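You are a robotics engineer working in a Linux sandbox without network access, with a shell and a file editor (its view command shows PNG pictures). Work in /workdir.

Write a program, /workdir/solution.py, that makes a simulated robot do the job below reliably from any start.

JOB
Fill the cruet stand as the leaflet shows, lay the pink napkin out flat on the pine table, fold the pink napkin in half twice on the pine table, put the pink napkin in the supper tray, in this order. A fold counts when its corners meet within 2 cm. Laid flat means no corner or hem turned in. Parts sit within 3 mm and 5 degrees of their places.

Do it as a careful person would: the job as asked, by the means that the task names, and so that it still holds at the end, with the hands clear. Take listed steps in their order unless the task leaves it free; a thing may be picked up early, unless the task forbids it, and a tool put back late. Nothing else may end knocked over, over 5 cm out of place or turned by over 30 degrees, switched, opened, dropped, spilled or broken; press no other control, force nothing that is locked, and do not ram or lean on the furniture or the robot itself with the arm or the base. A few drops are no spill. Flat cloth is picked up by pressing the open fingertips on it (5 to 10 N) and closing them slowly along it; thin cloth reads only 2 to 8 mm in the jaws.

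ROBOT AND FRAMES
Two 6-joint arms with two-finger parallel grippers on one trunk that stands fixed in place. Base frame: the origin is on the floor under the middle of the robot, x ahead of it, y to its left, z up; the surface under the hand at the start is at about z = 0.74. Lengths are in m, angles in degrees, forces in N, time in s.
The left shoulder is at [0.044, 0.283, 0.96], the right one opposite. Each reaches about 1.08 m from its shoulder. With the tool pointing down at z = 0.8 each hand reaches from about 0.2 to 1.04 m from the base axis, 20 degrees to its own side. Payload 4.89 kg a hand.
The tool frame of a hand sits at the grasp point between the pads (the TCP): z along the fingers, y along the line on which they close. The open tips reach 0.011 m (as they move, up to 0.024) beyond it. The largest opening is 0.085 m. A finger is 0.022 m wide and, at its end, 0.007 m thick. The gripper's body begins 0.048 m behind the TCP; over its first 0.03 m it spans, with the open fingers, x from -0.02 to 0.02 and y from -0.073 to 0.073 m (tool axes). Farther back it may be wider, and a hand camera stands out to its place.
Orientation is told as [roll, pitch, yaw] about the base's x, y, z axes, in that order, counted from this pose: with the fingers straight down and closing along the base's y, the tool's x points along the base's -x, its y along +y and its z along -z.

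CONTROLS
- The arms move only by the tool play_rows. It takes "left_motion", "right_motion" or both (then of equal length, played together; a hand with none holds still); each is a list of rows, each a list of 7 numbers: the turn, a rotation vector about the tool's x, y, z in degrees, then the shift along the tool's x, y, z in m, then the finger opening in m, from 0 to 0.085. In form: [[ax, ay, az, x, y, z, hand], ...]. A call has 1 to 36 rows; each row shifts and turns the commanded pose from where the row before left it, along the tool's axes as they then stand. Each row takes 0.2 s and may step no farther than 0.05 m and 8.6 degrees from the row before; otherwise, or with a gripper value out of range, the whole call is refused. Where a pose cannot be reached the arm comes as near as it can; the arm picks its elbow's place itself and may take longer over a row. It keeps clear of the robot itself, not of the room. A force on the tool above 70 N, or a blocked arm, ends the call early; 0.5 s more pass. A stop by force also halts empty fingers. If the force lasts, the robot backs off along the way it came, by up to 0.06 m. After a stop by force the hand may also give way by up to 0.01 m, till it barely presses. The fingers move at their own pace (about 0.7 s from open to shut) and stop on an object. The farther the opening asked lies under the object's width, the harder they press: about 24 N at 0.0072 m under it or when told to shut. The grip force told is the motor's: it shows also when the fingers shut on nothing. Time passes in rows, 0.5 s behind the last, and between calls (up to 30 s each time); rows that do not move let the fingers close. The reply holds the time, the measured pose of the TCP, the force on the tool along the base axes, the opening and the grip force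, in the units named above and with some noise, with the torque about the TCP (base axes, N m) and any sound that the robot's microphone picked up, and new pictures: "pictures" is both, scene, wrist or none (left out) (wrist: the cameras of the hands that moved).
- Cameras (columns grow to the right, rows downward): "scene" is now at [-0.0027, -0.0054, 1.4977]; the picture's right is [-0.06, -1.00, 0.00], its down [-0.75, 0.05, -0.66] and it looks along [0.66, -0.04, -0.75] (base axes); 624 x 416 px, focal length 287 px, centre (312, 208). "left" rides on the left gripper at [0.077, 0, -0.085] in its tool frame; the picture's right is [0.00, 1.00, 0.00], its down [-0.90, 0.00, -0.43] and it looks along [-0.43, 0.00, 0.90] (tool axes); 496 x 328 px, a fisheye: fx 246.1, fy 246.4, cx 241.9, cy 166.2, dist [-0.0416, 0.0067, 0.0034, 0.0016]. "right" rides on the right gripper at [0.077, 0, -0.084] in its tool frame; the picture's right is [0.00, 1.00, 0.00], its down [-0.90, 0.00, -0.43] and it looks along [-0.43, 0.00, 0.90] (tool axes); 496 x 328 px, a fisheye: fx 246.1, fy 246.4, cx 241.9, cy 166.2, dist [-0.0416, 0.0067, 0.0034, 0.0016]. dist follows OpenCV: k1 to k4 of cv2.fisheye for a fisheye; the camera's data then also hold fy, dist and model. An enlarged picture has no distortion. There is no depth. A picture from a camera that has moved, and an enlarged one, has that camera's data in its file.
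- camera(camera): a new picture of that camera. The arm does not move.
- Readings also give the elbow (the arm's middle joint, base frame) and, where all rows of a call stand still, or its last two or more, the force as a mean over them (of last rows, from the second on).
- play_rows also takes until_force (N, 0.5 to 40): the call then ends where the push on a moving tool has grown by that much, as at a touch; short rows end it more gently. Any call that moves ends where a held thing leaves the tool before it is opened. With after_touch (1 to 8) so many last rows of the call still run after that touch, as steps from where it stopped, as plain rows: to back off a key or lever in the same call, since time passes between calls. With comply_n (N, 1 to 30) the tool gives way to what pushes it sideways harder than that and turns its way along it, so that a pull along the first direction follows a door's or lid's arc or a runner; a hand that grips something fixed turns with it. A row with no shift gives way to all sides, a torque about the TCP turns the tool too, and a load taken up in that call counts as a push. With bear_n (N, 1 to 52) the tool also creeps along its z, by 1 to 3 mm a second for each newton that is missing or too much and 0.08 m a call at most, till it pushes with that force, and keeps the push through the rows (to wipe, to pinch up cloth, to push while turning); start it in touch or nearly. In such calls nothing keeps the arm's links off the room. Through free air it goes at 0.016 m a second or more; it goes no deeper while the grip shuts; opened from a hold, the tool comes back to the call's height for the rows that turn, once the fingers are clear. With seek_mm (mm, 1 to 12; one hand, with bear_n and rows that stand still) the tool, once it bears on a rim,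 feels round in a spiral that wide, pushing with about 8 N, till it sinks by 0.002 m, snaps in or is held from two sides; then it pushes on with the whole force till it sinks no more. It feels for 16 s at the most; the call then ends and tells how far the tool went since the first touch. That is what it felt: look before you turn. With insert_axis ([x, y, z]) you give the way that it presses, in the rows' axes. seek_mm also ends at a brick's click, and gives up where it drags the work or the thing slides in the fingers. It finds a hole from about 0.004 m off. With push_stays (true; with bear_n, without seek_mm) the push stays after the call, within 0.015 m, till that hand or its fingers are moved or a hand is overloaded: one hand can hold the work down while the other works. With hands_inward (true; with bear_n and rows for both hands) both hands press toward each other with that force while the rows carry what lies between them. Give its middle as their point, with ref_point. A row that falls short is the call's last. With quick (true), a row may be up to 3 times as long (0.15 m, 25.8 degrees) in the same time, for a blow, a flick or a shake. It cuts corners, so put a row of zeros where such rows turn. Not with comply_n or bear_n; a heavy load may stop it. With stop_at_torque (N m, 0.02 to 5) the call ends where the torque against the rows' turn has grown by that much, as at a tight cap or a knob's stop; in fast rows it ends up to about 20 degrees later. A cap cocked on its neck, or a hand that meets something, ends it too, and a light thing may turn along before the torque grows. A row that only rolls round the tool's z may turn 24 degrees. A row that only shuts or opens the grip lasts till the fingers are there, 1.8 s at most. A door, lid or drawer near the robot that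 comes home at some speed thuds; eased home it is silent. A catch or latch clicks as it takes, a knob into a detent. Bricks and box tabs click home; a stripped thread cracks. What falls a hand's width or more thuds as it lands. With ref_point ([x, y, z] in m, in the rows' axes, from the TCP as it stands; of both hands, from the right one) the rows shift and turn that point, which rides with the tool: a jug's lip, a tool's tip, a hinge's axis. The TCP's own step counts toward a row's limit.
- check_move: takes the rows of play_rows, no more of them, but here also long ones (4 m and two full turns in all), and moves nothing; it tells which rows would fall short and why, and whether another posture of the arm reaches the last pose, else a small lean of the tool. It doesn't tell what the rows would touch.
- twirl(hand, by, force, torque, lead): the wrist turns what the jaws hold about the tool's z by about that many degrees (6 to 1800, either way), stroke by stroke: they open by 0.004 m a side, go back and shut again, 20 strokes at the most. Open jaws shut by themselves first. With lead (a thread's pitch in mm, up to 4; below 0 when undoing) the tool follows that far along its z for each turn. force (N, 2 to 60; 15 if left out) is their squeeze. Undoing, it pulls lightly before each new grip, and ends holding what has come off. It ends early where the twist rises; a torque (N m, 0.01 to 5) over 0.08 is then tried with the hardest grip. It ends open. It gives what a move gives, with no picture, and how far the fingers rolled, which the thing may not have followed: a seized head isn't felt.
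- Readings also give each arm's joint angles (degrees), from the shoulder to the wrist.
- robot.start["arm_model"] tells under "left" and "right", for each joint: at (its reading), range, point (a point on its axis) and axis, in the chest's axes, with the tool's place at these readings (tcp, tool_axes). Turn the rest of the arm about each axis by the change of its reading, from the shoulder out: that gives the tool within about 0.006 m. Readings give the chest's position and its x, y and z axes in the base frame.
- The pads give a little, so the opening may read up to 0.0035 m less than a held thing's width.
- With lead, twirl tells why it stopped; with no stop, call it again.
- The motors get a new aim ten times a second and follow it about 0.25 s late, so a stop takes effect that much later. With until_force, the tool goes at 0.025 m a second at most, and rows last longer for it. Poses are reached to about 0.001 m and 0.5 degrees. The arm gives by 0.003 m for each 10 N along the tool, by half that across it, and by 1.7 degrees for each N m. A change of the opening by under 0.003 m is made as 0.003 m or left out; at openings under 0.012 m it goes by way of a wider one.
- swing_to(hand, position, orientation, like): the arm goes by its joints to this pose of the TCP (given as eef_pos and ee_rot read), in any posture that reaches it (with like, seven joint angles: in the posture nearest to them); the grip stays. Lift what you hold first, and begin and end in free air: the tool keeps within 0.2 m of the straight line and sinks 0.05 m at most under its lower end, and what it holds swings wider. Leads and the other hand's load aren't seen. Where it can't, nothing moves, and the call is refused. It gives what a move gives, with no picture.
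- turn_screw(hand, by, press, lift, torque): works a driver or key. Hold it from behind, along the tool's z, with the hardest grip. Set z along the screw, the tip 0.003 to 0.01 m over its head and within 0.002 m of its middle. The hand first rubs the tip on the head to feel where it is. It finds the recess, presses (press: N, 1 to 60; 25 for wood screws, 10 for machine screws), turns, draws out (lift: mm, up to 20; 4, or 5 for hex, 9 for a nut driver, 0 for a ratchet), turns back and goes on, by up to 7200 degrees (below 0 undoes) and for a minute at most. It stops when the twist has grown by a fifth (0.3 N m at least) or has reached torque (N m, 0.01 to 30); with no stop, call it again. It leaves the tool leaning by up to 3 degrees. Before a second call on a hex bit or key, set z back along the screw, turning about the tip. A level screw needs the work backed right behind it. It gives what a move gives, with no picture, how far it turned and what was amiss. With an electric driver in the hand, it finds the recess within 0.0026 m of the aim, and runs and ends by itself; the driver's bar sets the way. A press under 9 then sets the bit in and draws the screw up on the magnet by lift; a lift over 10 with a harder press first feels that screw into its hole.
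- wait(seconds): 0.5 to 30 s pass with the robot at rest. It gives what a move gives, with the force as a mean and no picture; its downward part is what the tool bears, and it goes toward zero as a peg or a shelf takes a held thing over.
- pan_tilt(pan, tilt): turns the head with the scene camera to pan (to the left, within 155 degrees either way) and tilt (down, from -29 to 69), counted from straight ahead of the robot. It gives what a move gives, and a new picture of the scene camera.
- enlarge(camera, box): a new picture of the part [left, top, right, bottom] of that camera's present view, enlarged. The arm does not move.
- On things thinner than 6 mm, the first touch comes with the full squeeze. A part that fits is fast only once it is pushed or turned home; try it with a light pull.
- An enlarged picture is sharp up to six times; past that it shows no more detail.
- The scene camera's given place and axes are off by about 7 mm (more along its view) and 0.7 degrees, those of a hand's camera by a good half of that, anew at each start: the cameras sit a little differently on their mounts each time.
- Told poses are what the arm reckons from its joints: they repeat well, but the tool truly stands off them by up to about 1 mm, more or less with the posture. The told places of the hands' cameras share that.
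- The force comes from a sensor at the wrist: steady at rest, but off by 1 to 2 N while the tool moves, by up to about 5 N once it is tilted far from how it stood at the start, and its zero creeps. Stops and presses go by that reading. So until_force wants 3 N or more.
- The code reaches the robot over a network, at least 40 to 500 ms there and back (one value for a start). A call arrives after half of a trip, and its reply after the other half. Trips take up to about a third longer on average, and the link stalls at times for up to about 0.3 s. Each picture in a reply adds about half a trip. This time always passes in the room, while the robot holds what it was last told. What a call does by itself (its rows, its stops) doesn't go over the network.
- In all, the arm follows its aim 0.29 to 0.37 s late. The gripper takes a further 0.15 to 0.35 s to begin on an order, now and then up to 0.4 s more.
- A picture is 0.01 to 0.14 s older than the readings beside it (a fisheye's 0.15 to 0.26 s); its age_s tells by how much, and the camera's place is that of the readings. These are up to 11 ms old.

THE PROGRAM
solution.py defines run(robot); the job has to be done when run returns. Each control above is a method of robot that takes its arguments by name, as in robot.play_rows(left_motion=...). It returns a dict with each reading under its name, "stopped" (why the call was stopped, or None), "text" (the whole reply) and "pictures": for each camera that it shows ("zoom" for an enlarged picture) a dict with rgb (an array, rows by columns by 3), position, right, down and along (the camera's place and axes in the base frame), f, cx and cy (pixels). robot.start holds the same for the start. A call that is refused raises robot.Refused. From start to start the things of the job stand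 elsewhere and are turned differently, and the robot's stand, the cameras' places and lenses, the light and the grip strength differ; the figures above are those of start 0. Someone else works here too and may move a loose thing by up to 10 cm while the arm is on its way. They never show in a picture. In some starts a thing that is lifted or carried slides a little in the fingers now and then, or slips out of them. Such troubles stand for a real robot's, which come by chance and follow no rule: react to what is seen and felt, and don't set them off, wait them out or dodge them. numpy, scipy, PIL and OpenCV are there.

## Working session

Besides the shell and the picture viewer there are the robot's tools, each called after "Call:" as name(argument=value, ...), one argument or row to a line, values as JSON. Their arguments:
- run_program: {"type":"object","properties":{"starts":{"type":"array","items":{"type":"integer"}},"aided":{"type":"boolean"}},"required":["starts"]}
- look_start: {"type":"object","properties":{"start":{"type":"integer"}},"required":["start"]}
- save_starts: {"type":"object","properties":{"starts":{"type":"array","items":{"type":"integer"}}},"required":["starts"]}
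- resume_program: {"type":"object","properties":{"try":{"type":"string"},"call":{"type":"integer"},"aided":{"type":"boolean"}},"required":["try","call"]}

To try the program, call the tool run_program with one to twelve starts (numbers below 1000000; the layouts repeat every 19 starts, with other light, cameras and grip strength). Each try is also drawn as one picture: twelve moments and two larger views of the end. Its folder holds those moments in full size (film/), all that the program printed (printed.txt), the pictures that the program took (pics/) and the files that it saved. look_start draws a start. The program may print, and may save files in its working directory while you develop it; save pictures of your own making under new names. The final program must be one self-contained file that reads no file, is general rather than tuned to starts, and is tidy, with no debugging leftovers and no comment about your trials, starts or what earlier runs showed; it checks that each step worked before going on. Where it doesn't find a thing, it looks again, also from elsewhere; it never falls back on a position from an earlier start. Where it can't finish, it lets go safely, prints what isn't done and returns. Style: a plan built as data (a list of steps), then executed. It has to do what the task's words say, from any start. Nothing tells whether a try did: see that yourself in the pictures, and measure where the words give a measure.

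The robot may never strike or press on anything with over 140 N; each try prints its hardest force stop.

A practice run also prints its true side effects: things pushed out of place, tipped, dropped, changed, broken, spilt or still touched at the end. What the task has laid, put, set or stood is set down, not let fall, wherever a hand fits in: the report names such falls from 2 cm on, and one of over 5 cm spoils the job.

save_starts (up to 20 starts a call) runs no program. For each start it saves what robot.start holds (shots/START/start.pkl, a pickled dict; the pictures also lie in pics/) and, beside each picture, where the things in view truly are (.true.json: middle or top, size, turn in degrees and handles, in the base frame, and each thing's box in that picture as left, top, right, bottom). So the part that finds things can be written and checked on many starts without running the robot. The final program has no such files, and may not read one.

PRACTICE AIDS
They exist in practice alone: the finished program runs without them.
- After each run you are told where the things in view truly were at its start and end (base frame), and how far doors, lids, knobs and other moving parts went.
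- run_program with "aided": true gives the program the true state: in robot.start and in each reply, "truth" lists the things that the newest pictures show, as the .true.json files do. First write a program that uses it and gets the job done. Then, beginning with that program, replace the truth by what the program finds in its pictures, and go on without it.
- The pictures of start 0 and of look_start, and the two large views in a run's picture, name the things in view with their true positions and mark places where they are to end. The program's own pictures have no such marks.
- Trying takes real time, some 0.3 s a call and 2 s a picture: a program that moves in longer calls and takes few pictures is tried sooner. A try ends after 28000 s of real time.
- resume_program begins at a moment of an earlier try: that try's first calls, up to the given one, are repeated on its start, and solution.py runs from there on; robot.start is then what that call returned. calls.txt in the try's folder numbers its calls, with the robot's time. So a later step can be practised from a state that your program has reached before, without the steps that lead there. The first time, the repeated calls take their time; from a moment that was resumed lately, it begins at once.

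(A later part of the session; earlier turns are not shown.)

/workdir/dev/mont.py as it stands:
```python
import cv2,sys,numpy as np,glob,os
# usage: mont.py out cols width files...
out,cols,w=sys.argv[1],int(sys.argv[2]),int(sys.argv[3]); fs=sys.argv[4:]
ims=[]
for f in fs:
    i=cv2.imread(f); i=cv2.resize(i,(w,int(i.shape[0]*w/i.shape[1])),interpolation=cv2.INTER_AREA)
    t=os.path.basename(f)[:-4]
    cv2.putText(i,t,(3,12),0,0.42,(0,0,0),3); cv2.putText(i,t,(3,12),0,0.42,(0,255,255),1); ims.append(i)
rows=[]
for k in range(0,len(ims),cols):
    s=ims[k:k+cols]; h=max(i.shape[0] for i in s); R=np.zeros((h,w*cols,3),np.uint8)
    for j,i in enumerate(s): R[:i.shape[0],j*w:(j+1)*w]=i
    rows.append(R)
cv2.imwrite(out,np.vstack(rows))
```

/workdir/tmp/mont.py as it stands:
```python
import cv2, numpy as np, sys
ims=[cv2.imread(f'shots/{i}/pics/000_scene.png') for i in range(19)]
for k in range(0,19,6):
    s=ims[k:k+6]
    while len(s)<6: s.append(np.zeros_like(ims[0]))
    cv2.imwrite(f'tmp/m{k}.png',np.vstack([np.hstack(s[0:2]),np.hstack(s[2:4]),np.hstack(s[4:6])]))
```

```bash
cd /workdir; ls; ls dev tmp; cat dev/p1_views.py dev/p2_calib.py
```

```text
dev
pics
runs
shots
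solution.py
start0
tmp
dev:
dv.py
e1.py
e2.py
e3.py
e4.py
mont.py
p1_views.py
p2_calib.py
p3_robot.py
xlib.py

tmp:
a.png
b.png
c1.py
c2.py
c3.py
c4.py
c5.py
c6.py
m0.png
m12.png
m18.png
m6.png
mont.py
s10.png
s11.png
s80.png
s81.png
v.py
z0_00.png
z0_01.png
z0_02.png
z0_03.png
z0_04.png
z0_05.png
z0_06.png
z0_07.png
z0_08.png
z0_09.png
z0_10.png
z0_11.png
z1_00.png
z1_01.png
z1_02.png
z1_03.png
z1_04.png
z1_05.png
z1_06.png
z1_07.png
z1_08.png
z1_09.png
z1_10.png
z1_11.png
"""Fill the cruet stand, then spread the napkin, fold it twice and put it in the tray.

The job is the list PLAN at the end of this file. Lengths are in m, angles in degrees and
forces in N, all in the robot's base frame unless a name says otherwise.
"""
import itertools
from collections import namedtuple

import cv2
import numpy as np
from scipy import ndimage
from scipy.optimize import least_squares, minimize
from scipy.spatial.transform import Rotation

TABLE_Z = 0.74
HANDS = ("left", "right")
SIDE = {"left": 1, "right": -1}


# ---------------------------------------------------------------- geometry

def unit(vector):
    vector = np.asarray(vector, float)
    return vector / max(np.linalg.norm(vector), 1e-12)


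def distance(a, b):
    return float(np.linalg.norm(np.subtract(a, b)))


def heading(vector):
    return float(np.degrees(np.arctan2(vector[1], vector[0])))


def direction(angle):
    return np.array([np.cos(np.radians(angle)), np.sin(np.radians(angle))])


def left_of(vector):
    return np.array([-vector[1], vector[0]])


def wrap(angle, period=360.0):
    return (angle + period / 2) % period - period / 2


def at_height(xy, height):
    """The point (or points) at this height over the table."""
    xy = np.asarray(xy, float)[..., :2]
    return np.concatenate([xy, np.broadcast_to(TABLE_Z + np.asarray(height), xy.shape[:-1])[..., None]], -1)


def turn_about(axis, angle):
    return Rotation.from_rotvec(unit(axis) * angle, degrees=True).as_matrix()


def tool_axes(yaw=0.0, pitch=0.0, roll=0.0):
    """The tool's axes as columns; all zero is fingers down, closing along y."""
    return Rotation.from_euler("xyz", [roll, pitch, yaw], degrees=True).as_matrix() @ np.diag([-1.0, 1.0, -1.0])


def disc(radius):
    size = 2 * max(int(round(radius)), 0) + 1
    return cv2.getStructuringElement(cv2.MORPH_ELLIPSE, (size, size))


def morph(mask, operation, radius):
    return cv2.morphologyEx(mask.astype(np.uint8), operation, disc(radius)) > 0


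def sample(image, pixels, outside=0):
    """The image's values at pixels (column, row) of any shape."""
    pixels = np.asarray(pixels, np.float32)
    flat = pixels.reshape(-1, 2)
    padded = np.concatenate([flat, np.zeros((-len(flat) % 1024, 2), np.float32)]).reshape(-1, 1024, 2)
    values = cv2.remap(image, padded, None, cv2.INTER_LINEAR, borderValue=(outside,) * 4)
    return values.reshape(-1, *image.shape[2:])[:len(flat)].reshape(*pixels.shape[:-1], *image.shape[2:])


class Grid:
    """A map of a part of the table: rows go along x, columns along y."""

    def __init__(self, low, high, cell):
        self.low, self.cell = np.asarray(low, float), cell
        self.shape = tuple(np.ceil((np.asarray(high) - self.low) / cell).astype(int))
        self.xy = self.low + np.moveaxis(np.indices(self.shape), 0, -1) * cell

    @classmethod
    def around(cls, centre, reach, cell):
        return cls(np.subtract(centre[:2], reach), np.add(centre[:2], reach), cell)

    def pixels(self, xy):
        return ((np.asarray(xy)[..., :2] - self.low) / self.cell)[..., ::-1]

    def places(self, pixels):
        return self.low + np.asarray(pixels, float)[..., ::-1] * self.cell

    def polygon(self, corners):
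        mask = np.zeros(self.shape, np.uint8)
        cv2.fillPoly(mask, [np.round(self.pixels(corners) * 16).astype(np.int32)], 1, shift=4)
        return mask > 0


class View:
    """A picture with its camera; error is the mount's (rotation vector, shift) in the camera's axes."""

    def __init__(self, picture, error=np.zeros(6)):
        self.picture = picture
        self.rgb = np.asarray(picture["rgb"], np.float32)
        told = Rotation.from_matrix(np.column_stack([picture[k] for k in ("right", "down", "along")])).as_matrix()
        self.axes = told @ Rotation.from_rotvec(error[:3]).as_matrix()
        self.position = np.asarray(picture["position"], float) + told @ error[3:]
        self.focal = np.array([picture["f"], picture.get("fy") or picture["f"]], float)
        self.centre = np.array([picture["cx"], picture["cy"]], float) - 0.5
        self.fisheye = picture["dist"] if picture.get("model") == "fisheye" else None
        self.size = np.array(self.rgb.shape[1::-1])

    def _bend(self, angle):
        return angle * (1 + sum(k * angle ** (2 * i + 2) for i, k in enumerate(self.fisheye)))

    def project(self, points):
        local = (np.asarray(points, float) - self.position) @ self.axes
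        if self.fisheye is None:
            return self.centre + self.focal * local[..., :2] / np.maximum(local[..., 2:], 1e-4)
        aside = np.maximum(np.linalg.norm(local[..., :2], axis=-1, keepdims=True), 1e-9)
        angle = np.arctan2(aside, local[..., 2:])
        return self.centre + self.focal * local[..., :2] / aside * self._bend(angle)

    def rays(self, pixels):
        flat = (np.asarray(pixels, float) - self.centre) / self.focal
        if self.fisheye is not None:
            bent = np.maximum(np.linalg.norm(flat, axis=-1, keepdims=True), 1e-9)
            angles = np.linspace(0, 1.5, 600)
            flat = flat / bent * np.tan(np.interp(bent, self._bend(angles), angles))
        return np.concatenate([flat, np.ones_like(flat[..., :1])], -1) @ self.axes.T

    def on_level(self, pixels, height=0.0):
        """Where the pixels' rays meet the level at this height over the table."""
        rays = self.rays(pixels)
        reach = (TABLE_Z + height - self.position[2]) / np.minimum(rays[..., 2:], -1e-3)
        return (self.position + rays * reach)[..., :2]

    def shows(self, points, margin=2):
        pixels = self.project(points)
        inside = np.all((pixels >= margin) & (pixels <= self.size - 1 - margin), -1)
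        if self.fisheye is not None:
            inside &= np.linalg.norm((pixels - self.centre) / self.focal, axis=-1) < 0.95
        return inside

    def from_above(self, grid, height=0.0, image=None):
        """The picture laid onto the grid, and which cells it covers."""
        points = at_height(grid.xy, height)
        return sample(self.rgb if image is None else image, self.project(points)), self.shows(points)


# ---------------------------------------------------------------- colours and camera mounts

def log_colours(rgb):
    """Per pixel: brightness, redness and blueness, as logarithms, so that a colour cast only shifts them."""
    logs = np.log(np.asarray(rgb, np.float32) + 6.0)
    return np.stack([logs[..., 1], logs[..., 0] - logs[..., 1], logs[..., 2] - logs[..., 1]], -1)


def wood_colour(colours):
    """The commonest warm colour among these, which is the pine table's."""
    colours = colours.reshape(-1, 3)
    warm = colours[(colours[:, 1] > 0.1) & (colours[:, 2] < -0.35) & (colours[:, 0] > 3.6)]
    if len(warm) < 50:
        return np.median(colours, 0)
    colour = np.median(warm, 0)
    for _ in range(3):
        colour = np.median(warm[np.argsort(np.linalg.norm((warm - colour) * [0.3, 1, 1], axis=1))[:len(warm) // 2]], 0)
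    return colour.astype(np.float32)


def is_wood(tint):
    """tint: log colours less the table's."""
    return (np.abs(tint[..., 0]) < 0.5) & (np.abs(tint[..., 1] + 0.2 * tint[..., 0]) < 0.11) & (np.abs(tint[..., 2]) < 0.2)


def blur_within(image, mask, sigma):
    weight = mask.astype(np.float32)
    return cv2.GaussianBlur(image * weight, (0, 0), sigma) / np.maximum(cv2.GaussianBlur(weight, (0, 0), sigma), 1e-3)


def align_on_grain(pictures, errors, free, grid):
    """Adjust the mount errors of the cameras in free until all pictures show the same grain on the grid.

    pictures: list of (camera, picture). Returns the new errors and how well the grain then agrees (0 to 1).
    """
    errors = {camera: error.copy() for camera, error in errors.items()}
    points = at_height(grid.xy, 0.0)
    prior = np.tile([1 / 0.008] * 3 + [1 / 0.005] * 3, len(free)) ** 2
    agreement = 0.0
    for fine in (0.006, 0.006, 0.004, 0.003, 0.002, 0.002, 0.002):
        views = [View(picture, errors[camera]) for camera, picture in pictures]
        colours, masks = [], []
        for view in views:
            rgb, seen = view.from_above(grid)
            colours.append(log_colours(rgb))
            wood = seen & is_wood(colours[-1] - wood_colour(colours[-1][seen][::11]))
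            wood = seen & morph(wood, cv2.MORPH_CLOSE, 0.004 / grid.cell)
            masks.append(morph(wood, cv2.MORPH_ERODE, 0.012 / grid.cell))
        normal, gradient = np.diag(prior), prior * np.concatenate([errors[camera] for camera in free])
        scores = []
        for a, b in itertools.combinations(range(len(views)), 2):
            both = masks[a] & masks[b]
            if both.sum() < 1500 or not {pictures[a][0], pictures[b][0]} & set(free):
                continue
            grains = [blur_within(colours[i][..., 0], both, fine / grid.cell)
                      - blur_within(colours[i][..., 0], both, 4 * fine / grid.cell) for i in (a, b)]
            used = morph(both, cv2.MORPH_ERODE, 2) & (np.indices(grid.shape).sum(0) % 3 == 0)
            if used.sum() < 300:
                continue
            grains = [grain / grain[used].std() for grain in grains]
            slope = np.stack(np.gradient((grains[0] + grains[1]) / 2, grid.cell), -1)[used]
            residual = (grains[0] - grains[1])[used]
            jacobian = np.zeros((len(residual), len(prior)))
            for i, sign in ((a, 1), (b, -1)):
                if pictures[i][0] in free:
                    first = 6 * free.index(pictures[i][0])
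                    jacobian[:, first:first + 6] -= sign * grain_shift(views[i], points[used], slope)
            spread = 1.5 * np.median(np.abs(residual))
            weight = 0.01 / (spread ** 2 + residual ** 2 / 4)
            normal += jacobian.T @ (jacobian * weight[:, None])
            gradient += jacobian.T @ (residual * weight)
            scores.append(1 - spread ** 2 / 2)
        step = np.linalg.solve(normal, -gradient)
        for index, camera in enumerate(free):
            errors[camera] += step[6 * index:6 * index + 6]
        agreement = float(np.median(scores)) if scores else 0.0
    return errors, agreement


def grain_shift(view, points, slope):
    """How far the mapped grain moves along its slope for each of the six mount errors."""
    rays = points - view.position
    pull = np.column_stack([slope, -(slope * rays[:, :2]).sum(1) / rays[:, 2]])
    return np.hstack([np.cross(rays, pull) @ view.axes, pull @ view.axes])
```

```bash
cd /workdir; cat dev/p3_robot.py dev/dv.py dev/xlib.py; ls runs
```

```text
# ---------------------------------------------------------------- the robot

class Trouble(Exception):
    """A step did not go as meant; the caller looks again and tries anew."""


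Pose = namedtuple("Pose", "position axes opening", defaults=(None, None, None))

ROW_TIME, ROWS_PER_CALL, ROW_SHIFT, ROW_TURN = 0.2, 36, 0.048, 8.3
WIDE_OPEN = 0.085
CAMERA_IN_TOOL = np.array([0.077, 0.0, -0.085])
ARM_LENGTH, WRIST_LENGTH, WRIST_AHEAD, WRIST_ASIDE = 0.817, 0.242, 0.1, 0.133


def fingertip(opening):
    """How far the fingertips reach beyond the TCP."""
    return float(np.interp(opening, [0.0, 0.02, 0.04, 0.06, 0.085], [0.0245, 0.024, 0.022, 0.0185, 0.011]))


def reach_to_spare(hand, position, axes=None):
    """How much farther out the arm could bring this pose; below zero it is out of reach."""
    fingers = np.array([0.0, 0.0, -1.0]) if axes is None else axes[:, 2]
    wrist = np.asarray(position) - (WRIST_LENGTH - 0.1) * fingers - [0.06, 0.42 * SIDE[hand], 0.96]
    out = np.sqrt(max(wrist[:2] @ wrist[:2] - WRIST_ASIDE ** 2, 0.0))
    lean = np.arcsin(np.clip(fingers[:2] @ unit(wrist[:2]), -1, 1))
    out -= WRIST_AHEAD * np.cos(lean) + 0.1 * np.sin(lean)
    up = wrist[2] + 0.1 * np.cos(lean) - WRIST_AHEAD * np.sin(lean)
    return ARM_LENGTH - float(np.hypot(out, up))


class Rig:
    """The arms and cameras, with poses in the base frame and pictures that know their mount errors."""

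    def __init__(self, robot):
        self.robot = robot
        self.reading = robot.start
        self.errors = {camera: np.zeros(6) for camera in HANDS + ("scene",)}
        self.aim = {hand: self.pose(hand) for hand in HANDS}
        self.lens = dict(robot.start["pictures"])

    def pose(self, hand):
        roll, pitch, yaw = self.reading[f"{hand}_ee_rot"]
        return Pose(np.array(self.reading[f"{hand}_eef_pos"], float), tool_axes(yaw, pitch, roll),
                    min(self.width(hand), WIDE_OPEN))

    def width(self, hand):
        return float(self.reading[f"{hand}_gripper_width"])

    def squeeze(self, hand):
        return float(self.reading[f"{hand}_grip_force"])

    def force(self, hand):
        return np.array(self.reading.get(f"{hand}_mean force") or self.reading[f"{hand}_contact_force"], float)

    def move(self, paths, speed=0.24, rest=0, **options):
        """Lead each hand through its list of poses (a field left None stays), all hands in step.

        rest adds so many still rows. Returns why the move was stopped, or None.
        """
        aims = {hand: self.aim[hand] for hand in paths}
        steps = []
        for targets in zip(*paths.values()):
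            ends = {hand: Pose(*(old if new is None else new for old, new in zip(aims[hand], target)))
                    for hand, target in zip(paths, targets)}
            turns = {hand: Rotation.from_matrix(aims[hand].axes.T @ ends[hand].axes).as_rotvec() for hand in paths}
            count = int(np.ceil(max(
                max(distance(aims[hand].position, ends[hand].position) / min(speed * ROW_TIME, ROW_SHIFT),
                    np.degrees(np.linalg.norm(turns[hand])) / ROW_TURN, 1) for hand in paths) - 1e-6))
            for part in np.arange(1, count + 1) / count:
                steps.append({hand: Pose(aims[hand].position + part * (ends[hand].position - aims[hand].position),
                                         aims[hand].axes @ Rotation.from_rotvec(part * turns[hand]).as_matrix(),
                                         ends[hand].opening) for hand in paths})
            aims = ends
        steps += [aims] * rest
        for first in range(0, len(steps), ROWS_PER_CALL):
            stopped = self._play(steps[first:first + ROWS_PER_CALL], options)
            if stopped:
                return stopped
        return None

    def _play(self, steps, options):
        motions = {}
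        for hand in steps[0]:
            rows = motions[f"{hand}_motion"] = []
            for step in steps:
                before, after = self.aim[hand], step[hand]
                turn = Rotation.from_matrix(before.axes.T @ after.axes).as_rotvec(degrees=True)
                shift = before.axes.T @ (after.position - before.position)
                rows.append([round(float(value), 6) for value in (*turn, *shift, after.opening)])
                self.aim[hand] = after
        self.reading = self.robot.play_rows(**motions, **options)
        stopped = self.reading["stopped"]
        for hand in steps[0]:
            short = distance(self.pose(hand).position, self.aim[hand].position) > 0.012
            if short and not stopped and "bear_n" not in options:
                stopped = f"the {hand} hand fell short"
        for hand in steps[0]:
            if stopped or "bear_n" in options:
                self.aim[hand] = self.pose(hand)._replace(opening=self.aim[hand].opening)
        return stopped

    def go(self, paths, **options):
        """A move that has to reach its end."""
        stopped = self.move(paths, **options)
        if stopped:
            raise Trouble(stopped)

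    def settle(self, hands, rest=1):
        """Take out what is left between the aimed and the measured poses of hands in free air."""
        goals = {hand: self.aim[hand] for hand in hands}
        for hand in hands:
            self.aim[hand] = self.pose(hand)._replace(opening=goals[hand].opening)
        self.go({hand: [goal] for hand, goal in goals.items()}, rest=rest)

    def grip(self, openings, **options):
        return self.move({hand: [Pose(opening=opening)] for hand, opening in openings.items()}, **options)

    def wait(self, seconds):
        self.reading = self.robot.wait(seconds=seconds)

    def picture(self, camera):
        self.lens[camera] = self.robot.camera(camera=camera)["pictures"][camera]
        return View(self.lens[camera], self.errors[camera])

    def camera_now(self, camera):
        """The camera as it stands now, for aiming; its picture is an old one."""
        lens = dict(self.lens[camera])
        if camera in HANDS:
            start = self.robot.start
            roll, pitch, yaw = start[f"{camera}_ee_rot"]
            pose, lens = self.pose(camera), dict(start["pictures"][camera])
            turn = pose.axes @ tool_axes(yaw, pitch, roll).T
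            lens["position"] = pose.position + turn @ np.subtract(lens["position"], start[f"{camera}_eef_pos"])
            lens.update({key: turn @ np.asarray(lens[key]) for key in ("right", "down", "along")})
        return View(lens, self.errors[camera])

    def close_up(self, camera, points):
        """An enlarged picture that holds these points."""
        view = self.camera_now(camera)
        pixels = view.project(np.reshape(points, (-1, 3)))
        low = np.clip(np.floor(pixels.min(0)) - 2, 0, view.size - 24)
        high = np.clip(np.ceil(pixels.max(0)) + 2, low + 24, view.size)
        reply = self.robot.enlarge(camera=camera, box=[int(value) for value in (*low, *high)])
        return View(reply["pictures"]["zoom"], self.errors[camera])


def box_around(centre, reach, height=0.0):
    """The corners of an upright box on the table."""
    corners = np.asarray(centre)[:2] + np.array([[1, 1], [1, -1], [-1, -1], [-1, 1]]) * reach
    return np.vstack([at_height(corners, 0.0), at_height(corners, height)])
import sys,glob,json,time,os,pickle
for f in sorted(glob.glob('/workdir/dev/p[0-9]_*.py')): exec(compile(open(f).read(),f,'exec'))
np.set_printoptions(precision=4,suppress=True,linewidth=160)
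def load(f):
    p=json.load(open(f[:-3]+'json')); p['rgb']=cv2.imread(f)[...,::-1].copy(); return p
def save(f,rgb): cv2.imwrite(f,np.clip(rgb,0,255).astype(np.uint8)[...,::-1])
def things(f):
    t=json.load(open(f)); t=t['things'] if isinstance(t,dict) else t
    d={}
    for x in t: d.setdefault(x['name'],{}).update(x)
    return d
import numpy as np, cv2, time
from scipy.spatial.transform import Rotation as Rot
_log=open('log.txt','w') if __name__!='xlib' else None
def print(*a):
    _log.write(' '.join(str(x) for x in a)+'\n'); _log.flush()
R0=np.diag([-1.,1,-1])
def ori(yaw=0,pitch=0,roll=0): return Rot.from_euler('xyz',[roll,pitch,yaw],degrees=True).as_matrix()@R0
class Bot:
    def __init__(s,robot):
        s.r=robot; s.last=robot.start; s.t0=time.time()
        s.open={h:min(0.085,robot.start[h+'_gripper_width']) for h in('left','right')}
        for h in s.open:
            if robot.start[h+'_grip_force']>5: s.open[h]=0
    def pose(s,h):
        e=s.last[h+'_ee_rot']; return np.array(s.last[h+'_eef_pos'],float), ori(e[2],e[1],e[0])
    def note(s,r,tag=''):
        if 'left_eef_pos' in r: s.last=r
        L=s.last
        print(f"[{time.time()-s.t0:.0f}s sim {L['clock']}] {tag}",*[f"{h[0].upper()} {L[h+'_eef_pos']} {L[h+'_ee_rot']} F{L[h+'_contact_force']} w{L[h+'_gripper_width']} g{L[h+'_grip_force']}" for h in('left','right')], r.get('stopped') or '')
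        return r
    def path(s,goals,step=0.045,**kw):
        """goals: hand -> list of (pos,R,open)"""
        n=len(next(iter(goals.values()))); rows={h:[] for h in goals}
        cur={h:s.pose(h)+(s.open[h],) for h in goals}
        for i in range(n):
            m=1; tg={}
            for h in goals:
                g=goals[h][i]; p,R,o=cur[h]
                q=np.array(g[0],float) if g[0] is not None else p
                Q=g[1] if g[1] is not None else R
                o2=g[2] if len(g)>2 and g[2] is not None else o
                rv=Rot.from_matrix(R.T@Q).as_rotvec(degrees=True)
                m=max(m,int(np.ceil(np.linalg.norm(q-p)/step)),int(np.ceil(np.linalg.norm(rv)/8.4)),g[3] if len(g)>3 else 1)
                tg[h]=(q,Q,o2,rv)
            for h in goals:
                p,R,o=cur[h]; q,Q,o2,rv=tg[h]
                for k in range(m):
                    rows[h].append([*(rv/m),*(R.T@(q-p)/m),o+(o2-o)*(k+1)/m]); R=R@Rot.from_rotvec(rv/m,degrees=True).as_matrix()
                cur[h]=(q,Q,o2)
        N=len(next(iter(rows.values())))
        pic=kw.pop('pictures',None); tag=kw.pop('tag','')
        for a in range(0,N,36):
            k=dict(kw)
            if pic and a+36>=N: k['pictures']=pic
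            r=s.r.play_rows(**{h+'_motion':[[float(np.round(x,6)) for x in row[:6]]+[float(np.clip(row[6],0,0.085))] for row in rows[h][a:a+36]] for h in rows},**k)
            s.note(r,tag)
            if r['stopped']: break
        for h in goals: s.open[h]=cur[h][2]
        return r
    def go(s,h,p=None,R=None,o=None,n=1,**kw): return s.path({h:[(p,R,o,n)]},**kw)
def proj(c,P):
    d=np.asarray(P,float)-np.array(c['position']); x=d@np.array(c['right']); y=d@np.array(c['down']); z=d@np.array(c['along'])
    if c.get('model')=='fisheye':
        r=np.hypot(x,y); th=np.arctan2(r,z); k=c['dist']; td=th*(1+k[0]*th**2+k[1]*th**4+k[2]*th**6+k[3]*th**8)
        return np.stack([c['cx']+c['f']*td*x/np.maximum(r,1e-9),c['cy']+c['fy']*td*y/np.maximum(r,1e-9)],-1)
    return np.stack([c['cx']+c['f']*x/z,c['cy']+c['f']*y/z],-1)
def zoom_at(b,P,size=0.45,cam='scene',c=None):
    c=c or b.r.start['pictures'].get(cam) or b.r.camera(camera=cam)['pictures'][cam]
    u=proj(c,P); d=(np.array(P)-c['position'])@c['along']; w=c['f']*size/d/2
    return b.r.enlarge(camera=cam,box=[int(max(0,u[0]-1.5*w)),int(max(0,u[1]-w)),int(min(624,u[0]+1.5*w)),int(min(416,u[1]+w))])
def thing(r,name):
    t=r['truth']
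    t=t['things'] if isinstance(t,dict) else t
    return next((x for x in t if x['name']==name),None)

def unit(v): v=np.asarray(v,float); return v/np.linalg.norm(v)
def wrap90(a): return (a+90)%180-90
def ang(d): return np.degrees(np.arctan2(d[1],d[0]))
def napkin(b,P,size=0.42):
    r=zoom_at(b,P,size); n=thing(r,'pink napkin'); print('NAPKIN',n); return n
def pinch(b,spec,w=0.04,force=7,rows=3,pictures=None):
    """spec: hand -> (xy, R)"""
    b.path({h:[(np.r_[p,0.86],R,w),(np.r_[p,0.772],None,None)] for h,(p,R) in spec.items()},tag='over')
    b.path({h:[(None,None,None,4),(None,None,0,rows),(None,None,0,2)] for h in spec},bear_n=force,tag='pinch',pictures=pictures)
002_start0
003_start0
004_start0
004_start1
004_start10
004_start11
004_start2
004_start3
004_start4
004_start5
004_start6
004_start7
004_start8
004_start9
005_start12
005_start14
005_start17
005_start18
005_start2
005_start3
006_start1
006_start10
006_start16
006_start6
006_start7
006_start8
```

```bash
cd /workdir; cat tmp/c3.py; echo -------; cat tmp/c5.py; echo ------; cat dev/e4.py; ls runs/006_start1 runs/006_start1/pics; cat runs/006_start1/truth.json | head -80
```

```text
exec(open('dev/dv.py').read())
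def snap(view,P,Tn,reach,sign=0):
    u=view.project(P); t=view.project(P+Tn*1e-4)-u; n=np.stack([t[:,1],-t[:,0]],1); n/=np.linalg.norm(n,axis=1,keepdims=True)
    s=np.arange(-reach,reach+0.01,0.25); im=cv2.GaussianBlur(log_colours(view.rgb),(0,0),1.0)
    pr=sample(im,u[:,None]+s[None,:,None]*n[:,None]); g=np.linalg.norm(pr[:,4:]-pr[:,:-4],axis=-1); k=g.argmax(1)
    return u+s[2:-2][k][:,None]*n,n,g.max(1)*view.shows(P,6)
def circ(c,r,z,a): return np.c_[c[0]+r*np.cos(a),c[1]+r*np.sin(a),np.full(len(a),0.74+z)],np.c_[-np.sin(a),np.cos(a),0*a]
a=np.linspace(0,2*np.pi,60,endpoint=False)
def model(q):
    c=q[:2]; ex=direction(q[2]); ey=left_of(ex); P=[];T=[]
    for i in range(5):
        p,t=circ(c+ex*q[4+i]+ey*q[9],q[10+i],q[3],a); P.append(p);T.append(t)
    for sg in(-1,1):
        s=np.linspace(-0.11,0.11,40); P.append(at_height(c+np.outer(s,ex)+sg*q[15]*ey,q[3])); T.append(np.tile(np.r_[ex,0],(40,1)))
        s=np.linspace(-0.03,0.03,15); P.append(at_height(c+np.outer(s,ey)+sg*q[16]*ex,q[3])); T.append(np.tile(np.r_[ey,0],(15,1)))
    return np.vstack(P),np.vstack(T)
for s in (1,6,7,8,10,16):
    d=f'runs/006_start{s}'; T=things(d+'/truth.json'); e=pickle.load(open(d+'/err.pkl','rb')); Z=sorted(glob.glob(d+'/pics/*zoom.png'))
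    V=[View(load(f),e['left']) for f in Z[2:4]]; st=T['cruet stand']
    q=np.r_[st['centre'][:2],st['yaw'],0.02,-0.097,-0.052,-0.003,0.047,0.098,-0.004,0.017,0.017,0.019,0.019,0.021,0.036,0.125]
    for reach in (7,5,3,2,2):
        obs=[snap(v,*model(q),reach) for v in V]
        f=lambda q:np.concatenate([((v.project(model(q)[0])-o[0])*o[1]).sum(1)*np.clip(o[2]/0.1,0,1) for v,o in zip(V,obs)])
        q=least_squares(f,q,loss='cauchy',f_scale=0.5,x_scale=np.r_[1,1,500,np.ones(14)]).x
    print(s,np.round((q[:2]-st['centre'][:2])*1e3,1),round(q[2]-st['yaw'],2),np.round(q[3:]*1e3,1))
    if s in(1,8):
      for k,v in enumerate(V):
        im=cv2.resize(v.rgb,None,fx=2,fy=2)
        for u in v.project(model(q)[0]): cv2.circle(im,tuple(np.round(u*2+0.5).astype(int)),0,(0,255,255),-1)
        y=int(v.project(at_height(q[:2],0.02))[1]*2); save(f'tmp/s{s}{k}.png',im[max(0,y-170):y+230])
-------
exec(open('dev/dv.py').read())
exec(open('tmp/c3.py').read().split('a=np.linspace')[0].split('\n',1)[1])
G={'shaker':(('salt pot','pepper pot'),[(.016,0,80),(.0135,.054,70),(.0135,.063,180)]),
'bottle':(('vinegar bottle','oil bottle'),[(.018,0,75),(.018,.050,130),(.009,.078,60),(.009,.088,180),(.003,.098,180)]),
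'pot':(('mustard pot',),[(.02,0,70),(.02,.042,180),(.017,.042,180)]),
'lid':(('mustard lid',),[(.021,.007,180),(.0065,.024,180)])}
names=('salt pot','pepper pot','vinegar bottle','oil bottle','mustard pot','mustard lid')
ims=[]
for g,(ns,cs) in G.items():
    D=[]
    for s in (1,6,7,8,10,16):
        d=f'runs/006_start{s}'; T=things(d+'/truth.json'); e=pickle.load(open(d+'/err.pkl','rb')); Z=sorted(glob.glob(d+'/pics/*zoom.png'))
        for n in ns: D.append((View(load(Z[4+names.index(n)]),e['left']),np.array(T[n]['centre'][:2])))
    K=len(cs); q=np.r_[np.array(cs)[:,:2].ravel(),np.zeros(2*len(D))]
    def model(q,i):
        c=D[i][1]+q[2*K+2*i:2*K+2*i+2]; L=[circ(c,q[2*k],q[2*k+1],np.pi+np.radians(np.linspace(-cs[k][2],cs[k][2],40))) for k in range(K)]
        return np.vstack([l[0] for l in L]),np.vstack([l[1] for l in L])
    for reach in (12,8,5,3,3):
        obs=[snap(v,*model(q,i),reach) for i,(v,c) in enumerate(D)]
        f=lambda q:np.concatenate([((v.project(model(q,i)[0])-o[0])*o[1]).sum(1)*np.clip(o[2]/0.15,0,1) for i,((v,c),o) in enumerate(zip(D,obs))]+[q[2*K:]*500, [100*q[2*K::2].mean()*500]])
        q=least_squares(f,q,loss='cauchy',f_scale=1).x
    print(g,np.round(q[:2*K].reshape(-1,2)*1e3,1).tolist()); print(np.round(q[2*K:].reshape(-1,2).T*1e3,1))
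    for i in (0,len(D)-1):
        v=D[i][0]; im=v.rgb.copy()
        for u in v.project(model(q,i)[0]): cv2.circle(im,tuple(np.round(u).astype(int)),1,(0,255,255),-1)
        ims.append(im[60:490,80:420])
save('tmp/a.png',np.vstack([np.hstack(ims[:4]),np.hstack(ims[4:])]))
------
import json
def run(robot):
    b=Bot(robot)
    json.dump(robot.start['truth'],open('truth.json','w'))
    st=thing(robot.start,'cruet stand'); tb=thing(robot.start,'pine table'); edge=tb['top'][0]-0.34
    x=edge+0.2
    for yaw,z,dx in ((0,1.02,0),(70,0.95,0.03),(-70,0.95,-0.03),(0,0.90,0.05)):
        b.path({'left':[([x+dx,0.33,z],ori(yaw,10),None),(None,None,None,2)],'right':[([x+dx,-0.2,z],ori(yaw,10),None),(None,None,None,2)]},pictures='wrist')
    b.path({'left':[([0.4,0.55,1.1],ori(0),None)],'right':[([0.4,-0.5,1.1],ori(0),None)]},pictures='scene')
    zoom_at(b,[edge+0.25,0.3,0.74],0.45)
    zoom_at(b,[edge+0.25,-0.2,0.74],0.45)
    c=np.array(st['centre']); yaw=wrap90(st['yaw']-90)
    for pitch,dz in((25,0.2),(0,0.12)):
        R=ori(yaw,pitch); al=R@[-0.43,0,0.9]; cam=np.r_[c[:2],0.758]-al*(dz+0.06); p=cam-R@[0.077,0,-0.085]
        p[2]=max(p[2],0.89)
        r=b.path({'left':[(np.r_[p[:2],1.0],R,None),(p,R,None),(None,None,None,2)]},pictures='wrist')
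        v=r['pictures']['left']
        u=proj(v,np.r_[c[:2],0.758]); robot.enlarge(camera='left',box=[int(u[0]-120),int(max(0,u[1]-60)),int(u[0]+120),int(u[1]+60)])
    for nm in ('salt pot','pepper pot','vinegar bottle','oil bottle','mustard pot','mustard lid'):
        c=np.array(thing(robot.start,nm)['centre'])
        r=b.path({'left':[(np.r_[c[:2],0.90],ori(0),None),(None,None,None,2)]},pictures='wrist')
        v=r['pictures']['left']; u=proj(v,c); robot.enlarge(camera='left',box=[int(u[0]-45),int(u[1]-45),int(u[0]+45),int(u[1]+45)])
runs/006_start1:
calls.txt
err.pkl
film
film.png
log.txt
pics
printed.txt
solution.py
truth.json

runs/006_start1/pics:
000_left.json
000_left.png
000_right.json
000_right.png
000_scene.json
000_scene.png
001_left.json
001_left.png
001_right.json
001_right.png
002_left.json
002_left.png
002_right.json
002_right.png
003_left.json
003_left.png
003_right.json
003_right.png
005_left.json
005_left.png
005_right.json
005_right.png
006_scene.json
006_scene.png
007_zoom.json
007_zoom.png
008_zoom.json
008_zoom.png
009_left.json
009_left.png
010_zoom.json
010_zoom.png
011_left.json
011_left.png
013_zoom.json
013_zoom.png
014_left.json
014_left.png
015_zoom.json
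015_zoom.png
016_left.json
016_left.png
017_zoom.json
017_zoom.png
018_left.json
018_left.png
020_zoom.json
020_zoom.png
021_left.json
021_left.png
022_zoom.json
022_zoom.png
023_left.json
023_left.png
024_zoom.json
024_zoom.png
025_left.json
025_left.png
027_zoom.json
027_zoom.png
[{"name": "cruet stand", "centre": [0.809, 0.396, 0.779], "size": [0.25, 0.072, 0.078], "yaw": -73.0, "tilt": 0, "foot_top_z": [0.74, 0.818]}, {"name": "salt pot", "centre": [0.82, 0.2, 0.773], "size": [0.032, 0.032, 0.067], "yaw": -47.0, "tilt": 0, "foot_top_z": [0.74, 0.807]}, {"name": "pepper pot", "centre": [0.661, 0.102, 0.773], "size": [0.032, 0.032, 0.067], "yaw": 53.0, "tilt": 0, "foot_top_z": [0.74, 0.807]}, {"name": "vinegar bottle", "centre": [0.523, 0.191, 0.789], "size": [0.036, 0.036, 0.098], "yaw": -33.0, "tilt": 0, "foot_top_z": [0.74, 0.838]}, {"name": "oil bottle", "centre": [0.55, 0.1, 0.789], "size": [0.036, 0.036, 0.098], "yaw": 84.0, "tilt": 0, "foot_top_z": [0.74, 0.838]}, {"name": "mustard pot", "centre": [0.515, 0.275, 0.761], "size": [0.04, 0.04, 0.042], "yaw": -31.0, "tilt": 0, "foot_top_z": [0.74, 0.782]}, {"name": "mustard lid", "centre": [0.729, 0.181, 0.753], "size": [0.042, 0.042, 0.026], "yaw": -131.0, "tilt": 0, "foot_top_z": [0.74, 0.766]}, {"name": "pink napkin", "centre": [0.683, -0.03, 0.759], "corners": [[0.548, -0.072, 0.741], [0.67, -0.162, 0.751], [0.762, -0.025, 0.774], [0.717, 0.074, 0.741]], "top_z": 0.798, "own_corners": [[0.666, 0.043, 0.741], [0.752, -0.042, 0.741], [0.634, -0.139, 0.741], [0.548, -0.072, 0.741]], "lies_open": 0.26}, {"name": "pine table", "top": [0.8, -0.02, 0.74], "size": [1.28, 0.68], "yaw": -90.0}, {"name": "supper tray", "top": [0.634, -0.378, 0.744], "size": [0.234, 0.294], "yaw": -89.0}, {"name": "supper tray", "centre": [0.634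, -0.378, 0.749], "size": [0.24, 0.3, 0.018], "yaw": -89.0, "tilt": 0, "foot_top_z": [0.74, 0.758]}]
```

View /workdir/start0/pics/000_scene.png

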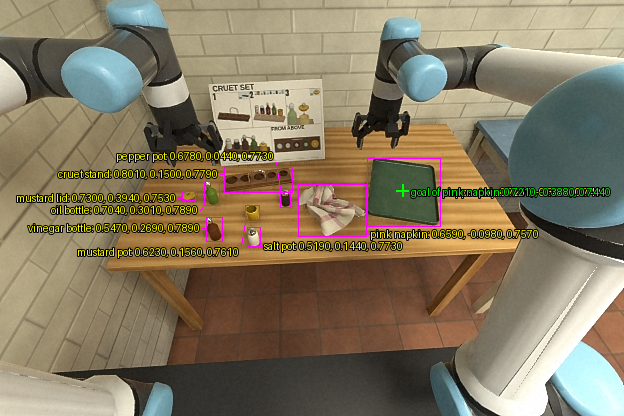

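```bash
cd /workdir; python3 dev/mont.py tmp/a.png 3 620 runs/006_start{1,6,7,8,10,16}/pics/006_scene.png; L=""; for s in 1 6 7 8 10 16; do L="$L $(ls runs/006_start$s/pics/*zoom.png | head -1)"; done; python3 dev/mont.py tmp/b.png 3 620 $L
```

```text
[ WARN:0@0.029] global loadsave.cpp:275 findDecoder imread_('runs/006_start7/pics/006_scene.png'): can't open/read file: check file path/integrity
Traceback (most recent call last):
  File "/workdir/dev/mont.py", line 6, in <module>
    i=cv2.imread(f); i=cv2.resize(i,(w,int(i.shape[0]*w/i.shape[1])),interpolation=cv2.INTER_AREA)
                                           ^^^^^^^
AttributeError: 'NoneType' object has no attribute 'shape'
```

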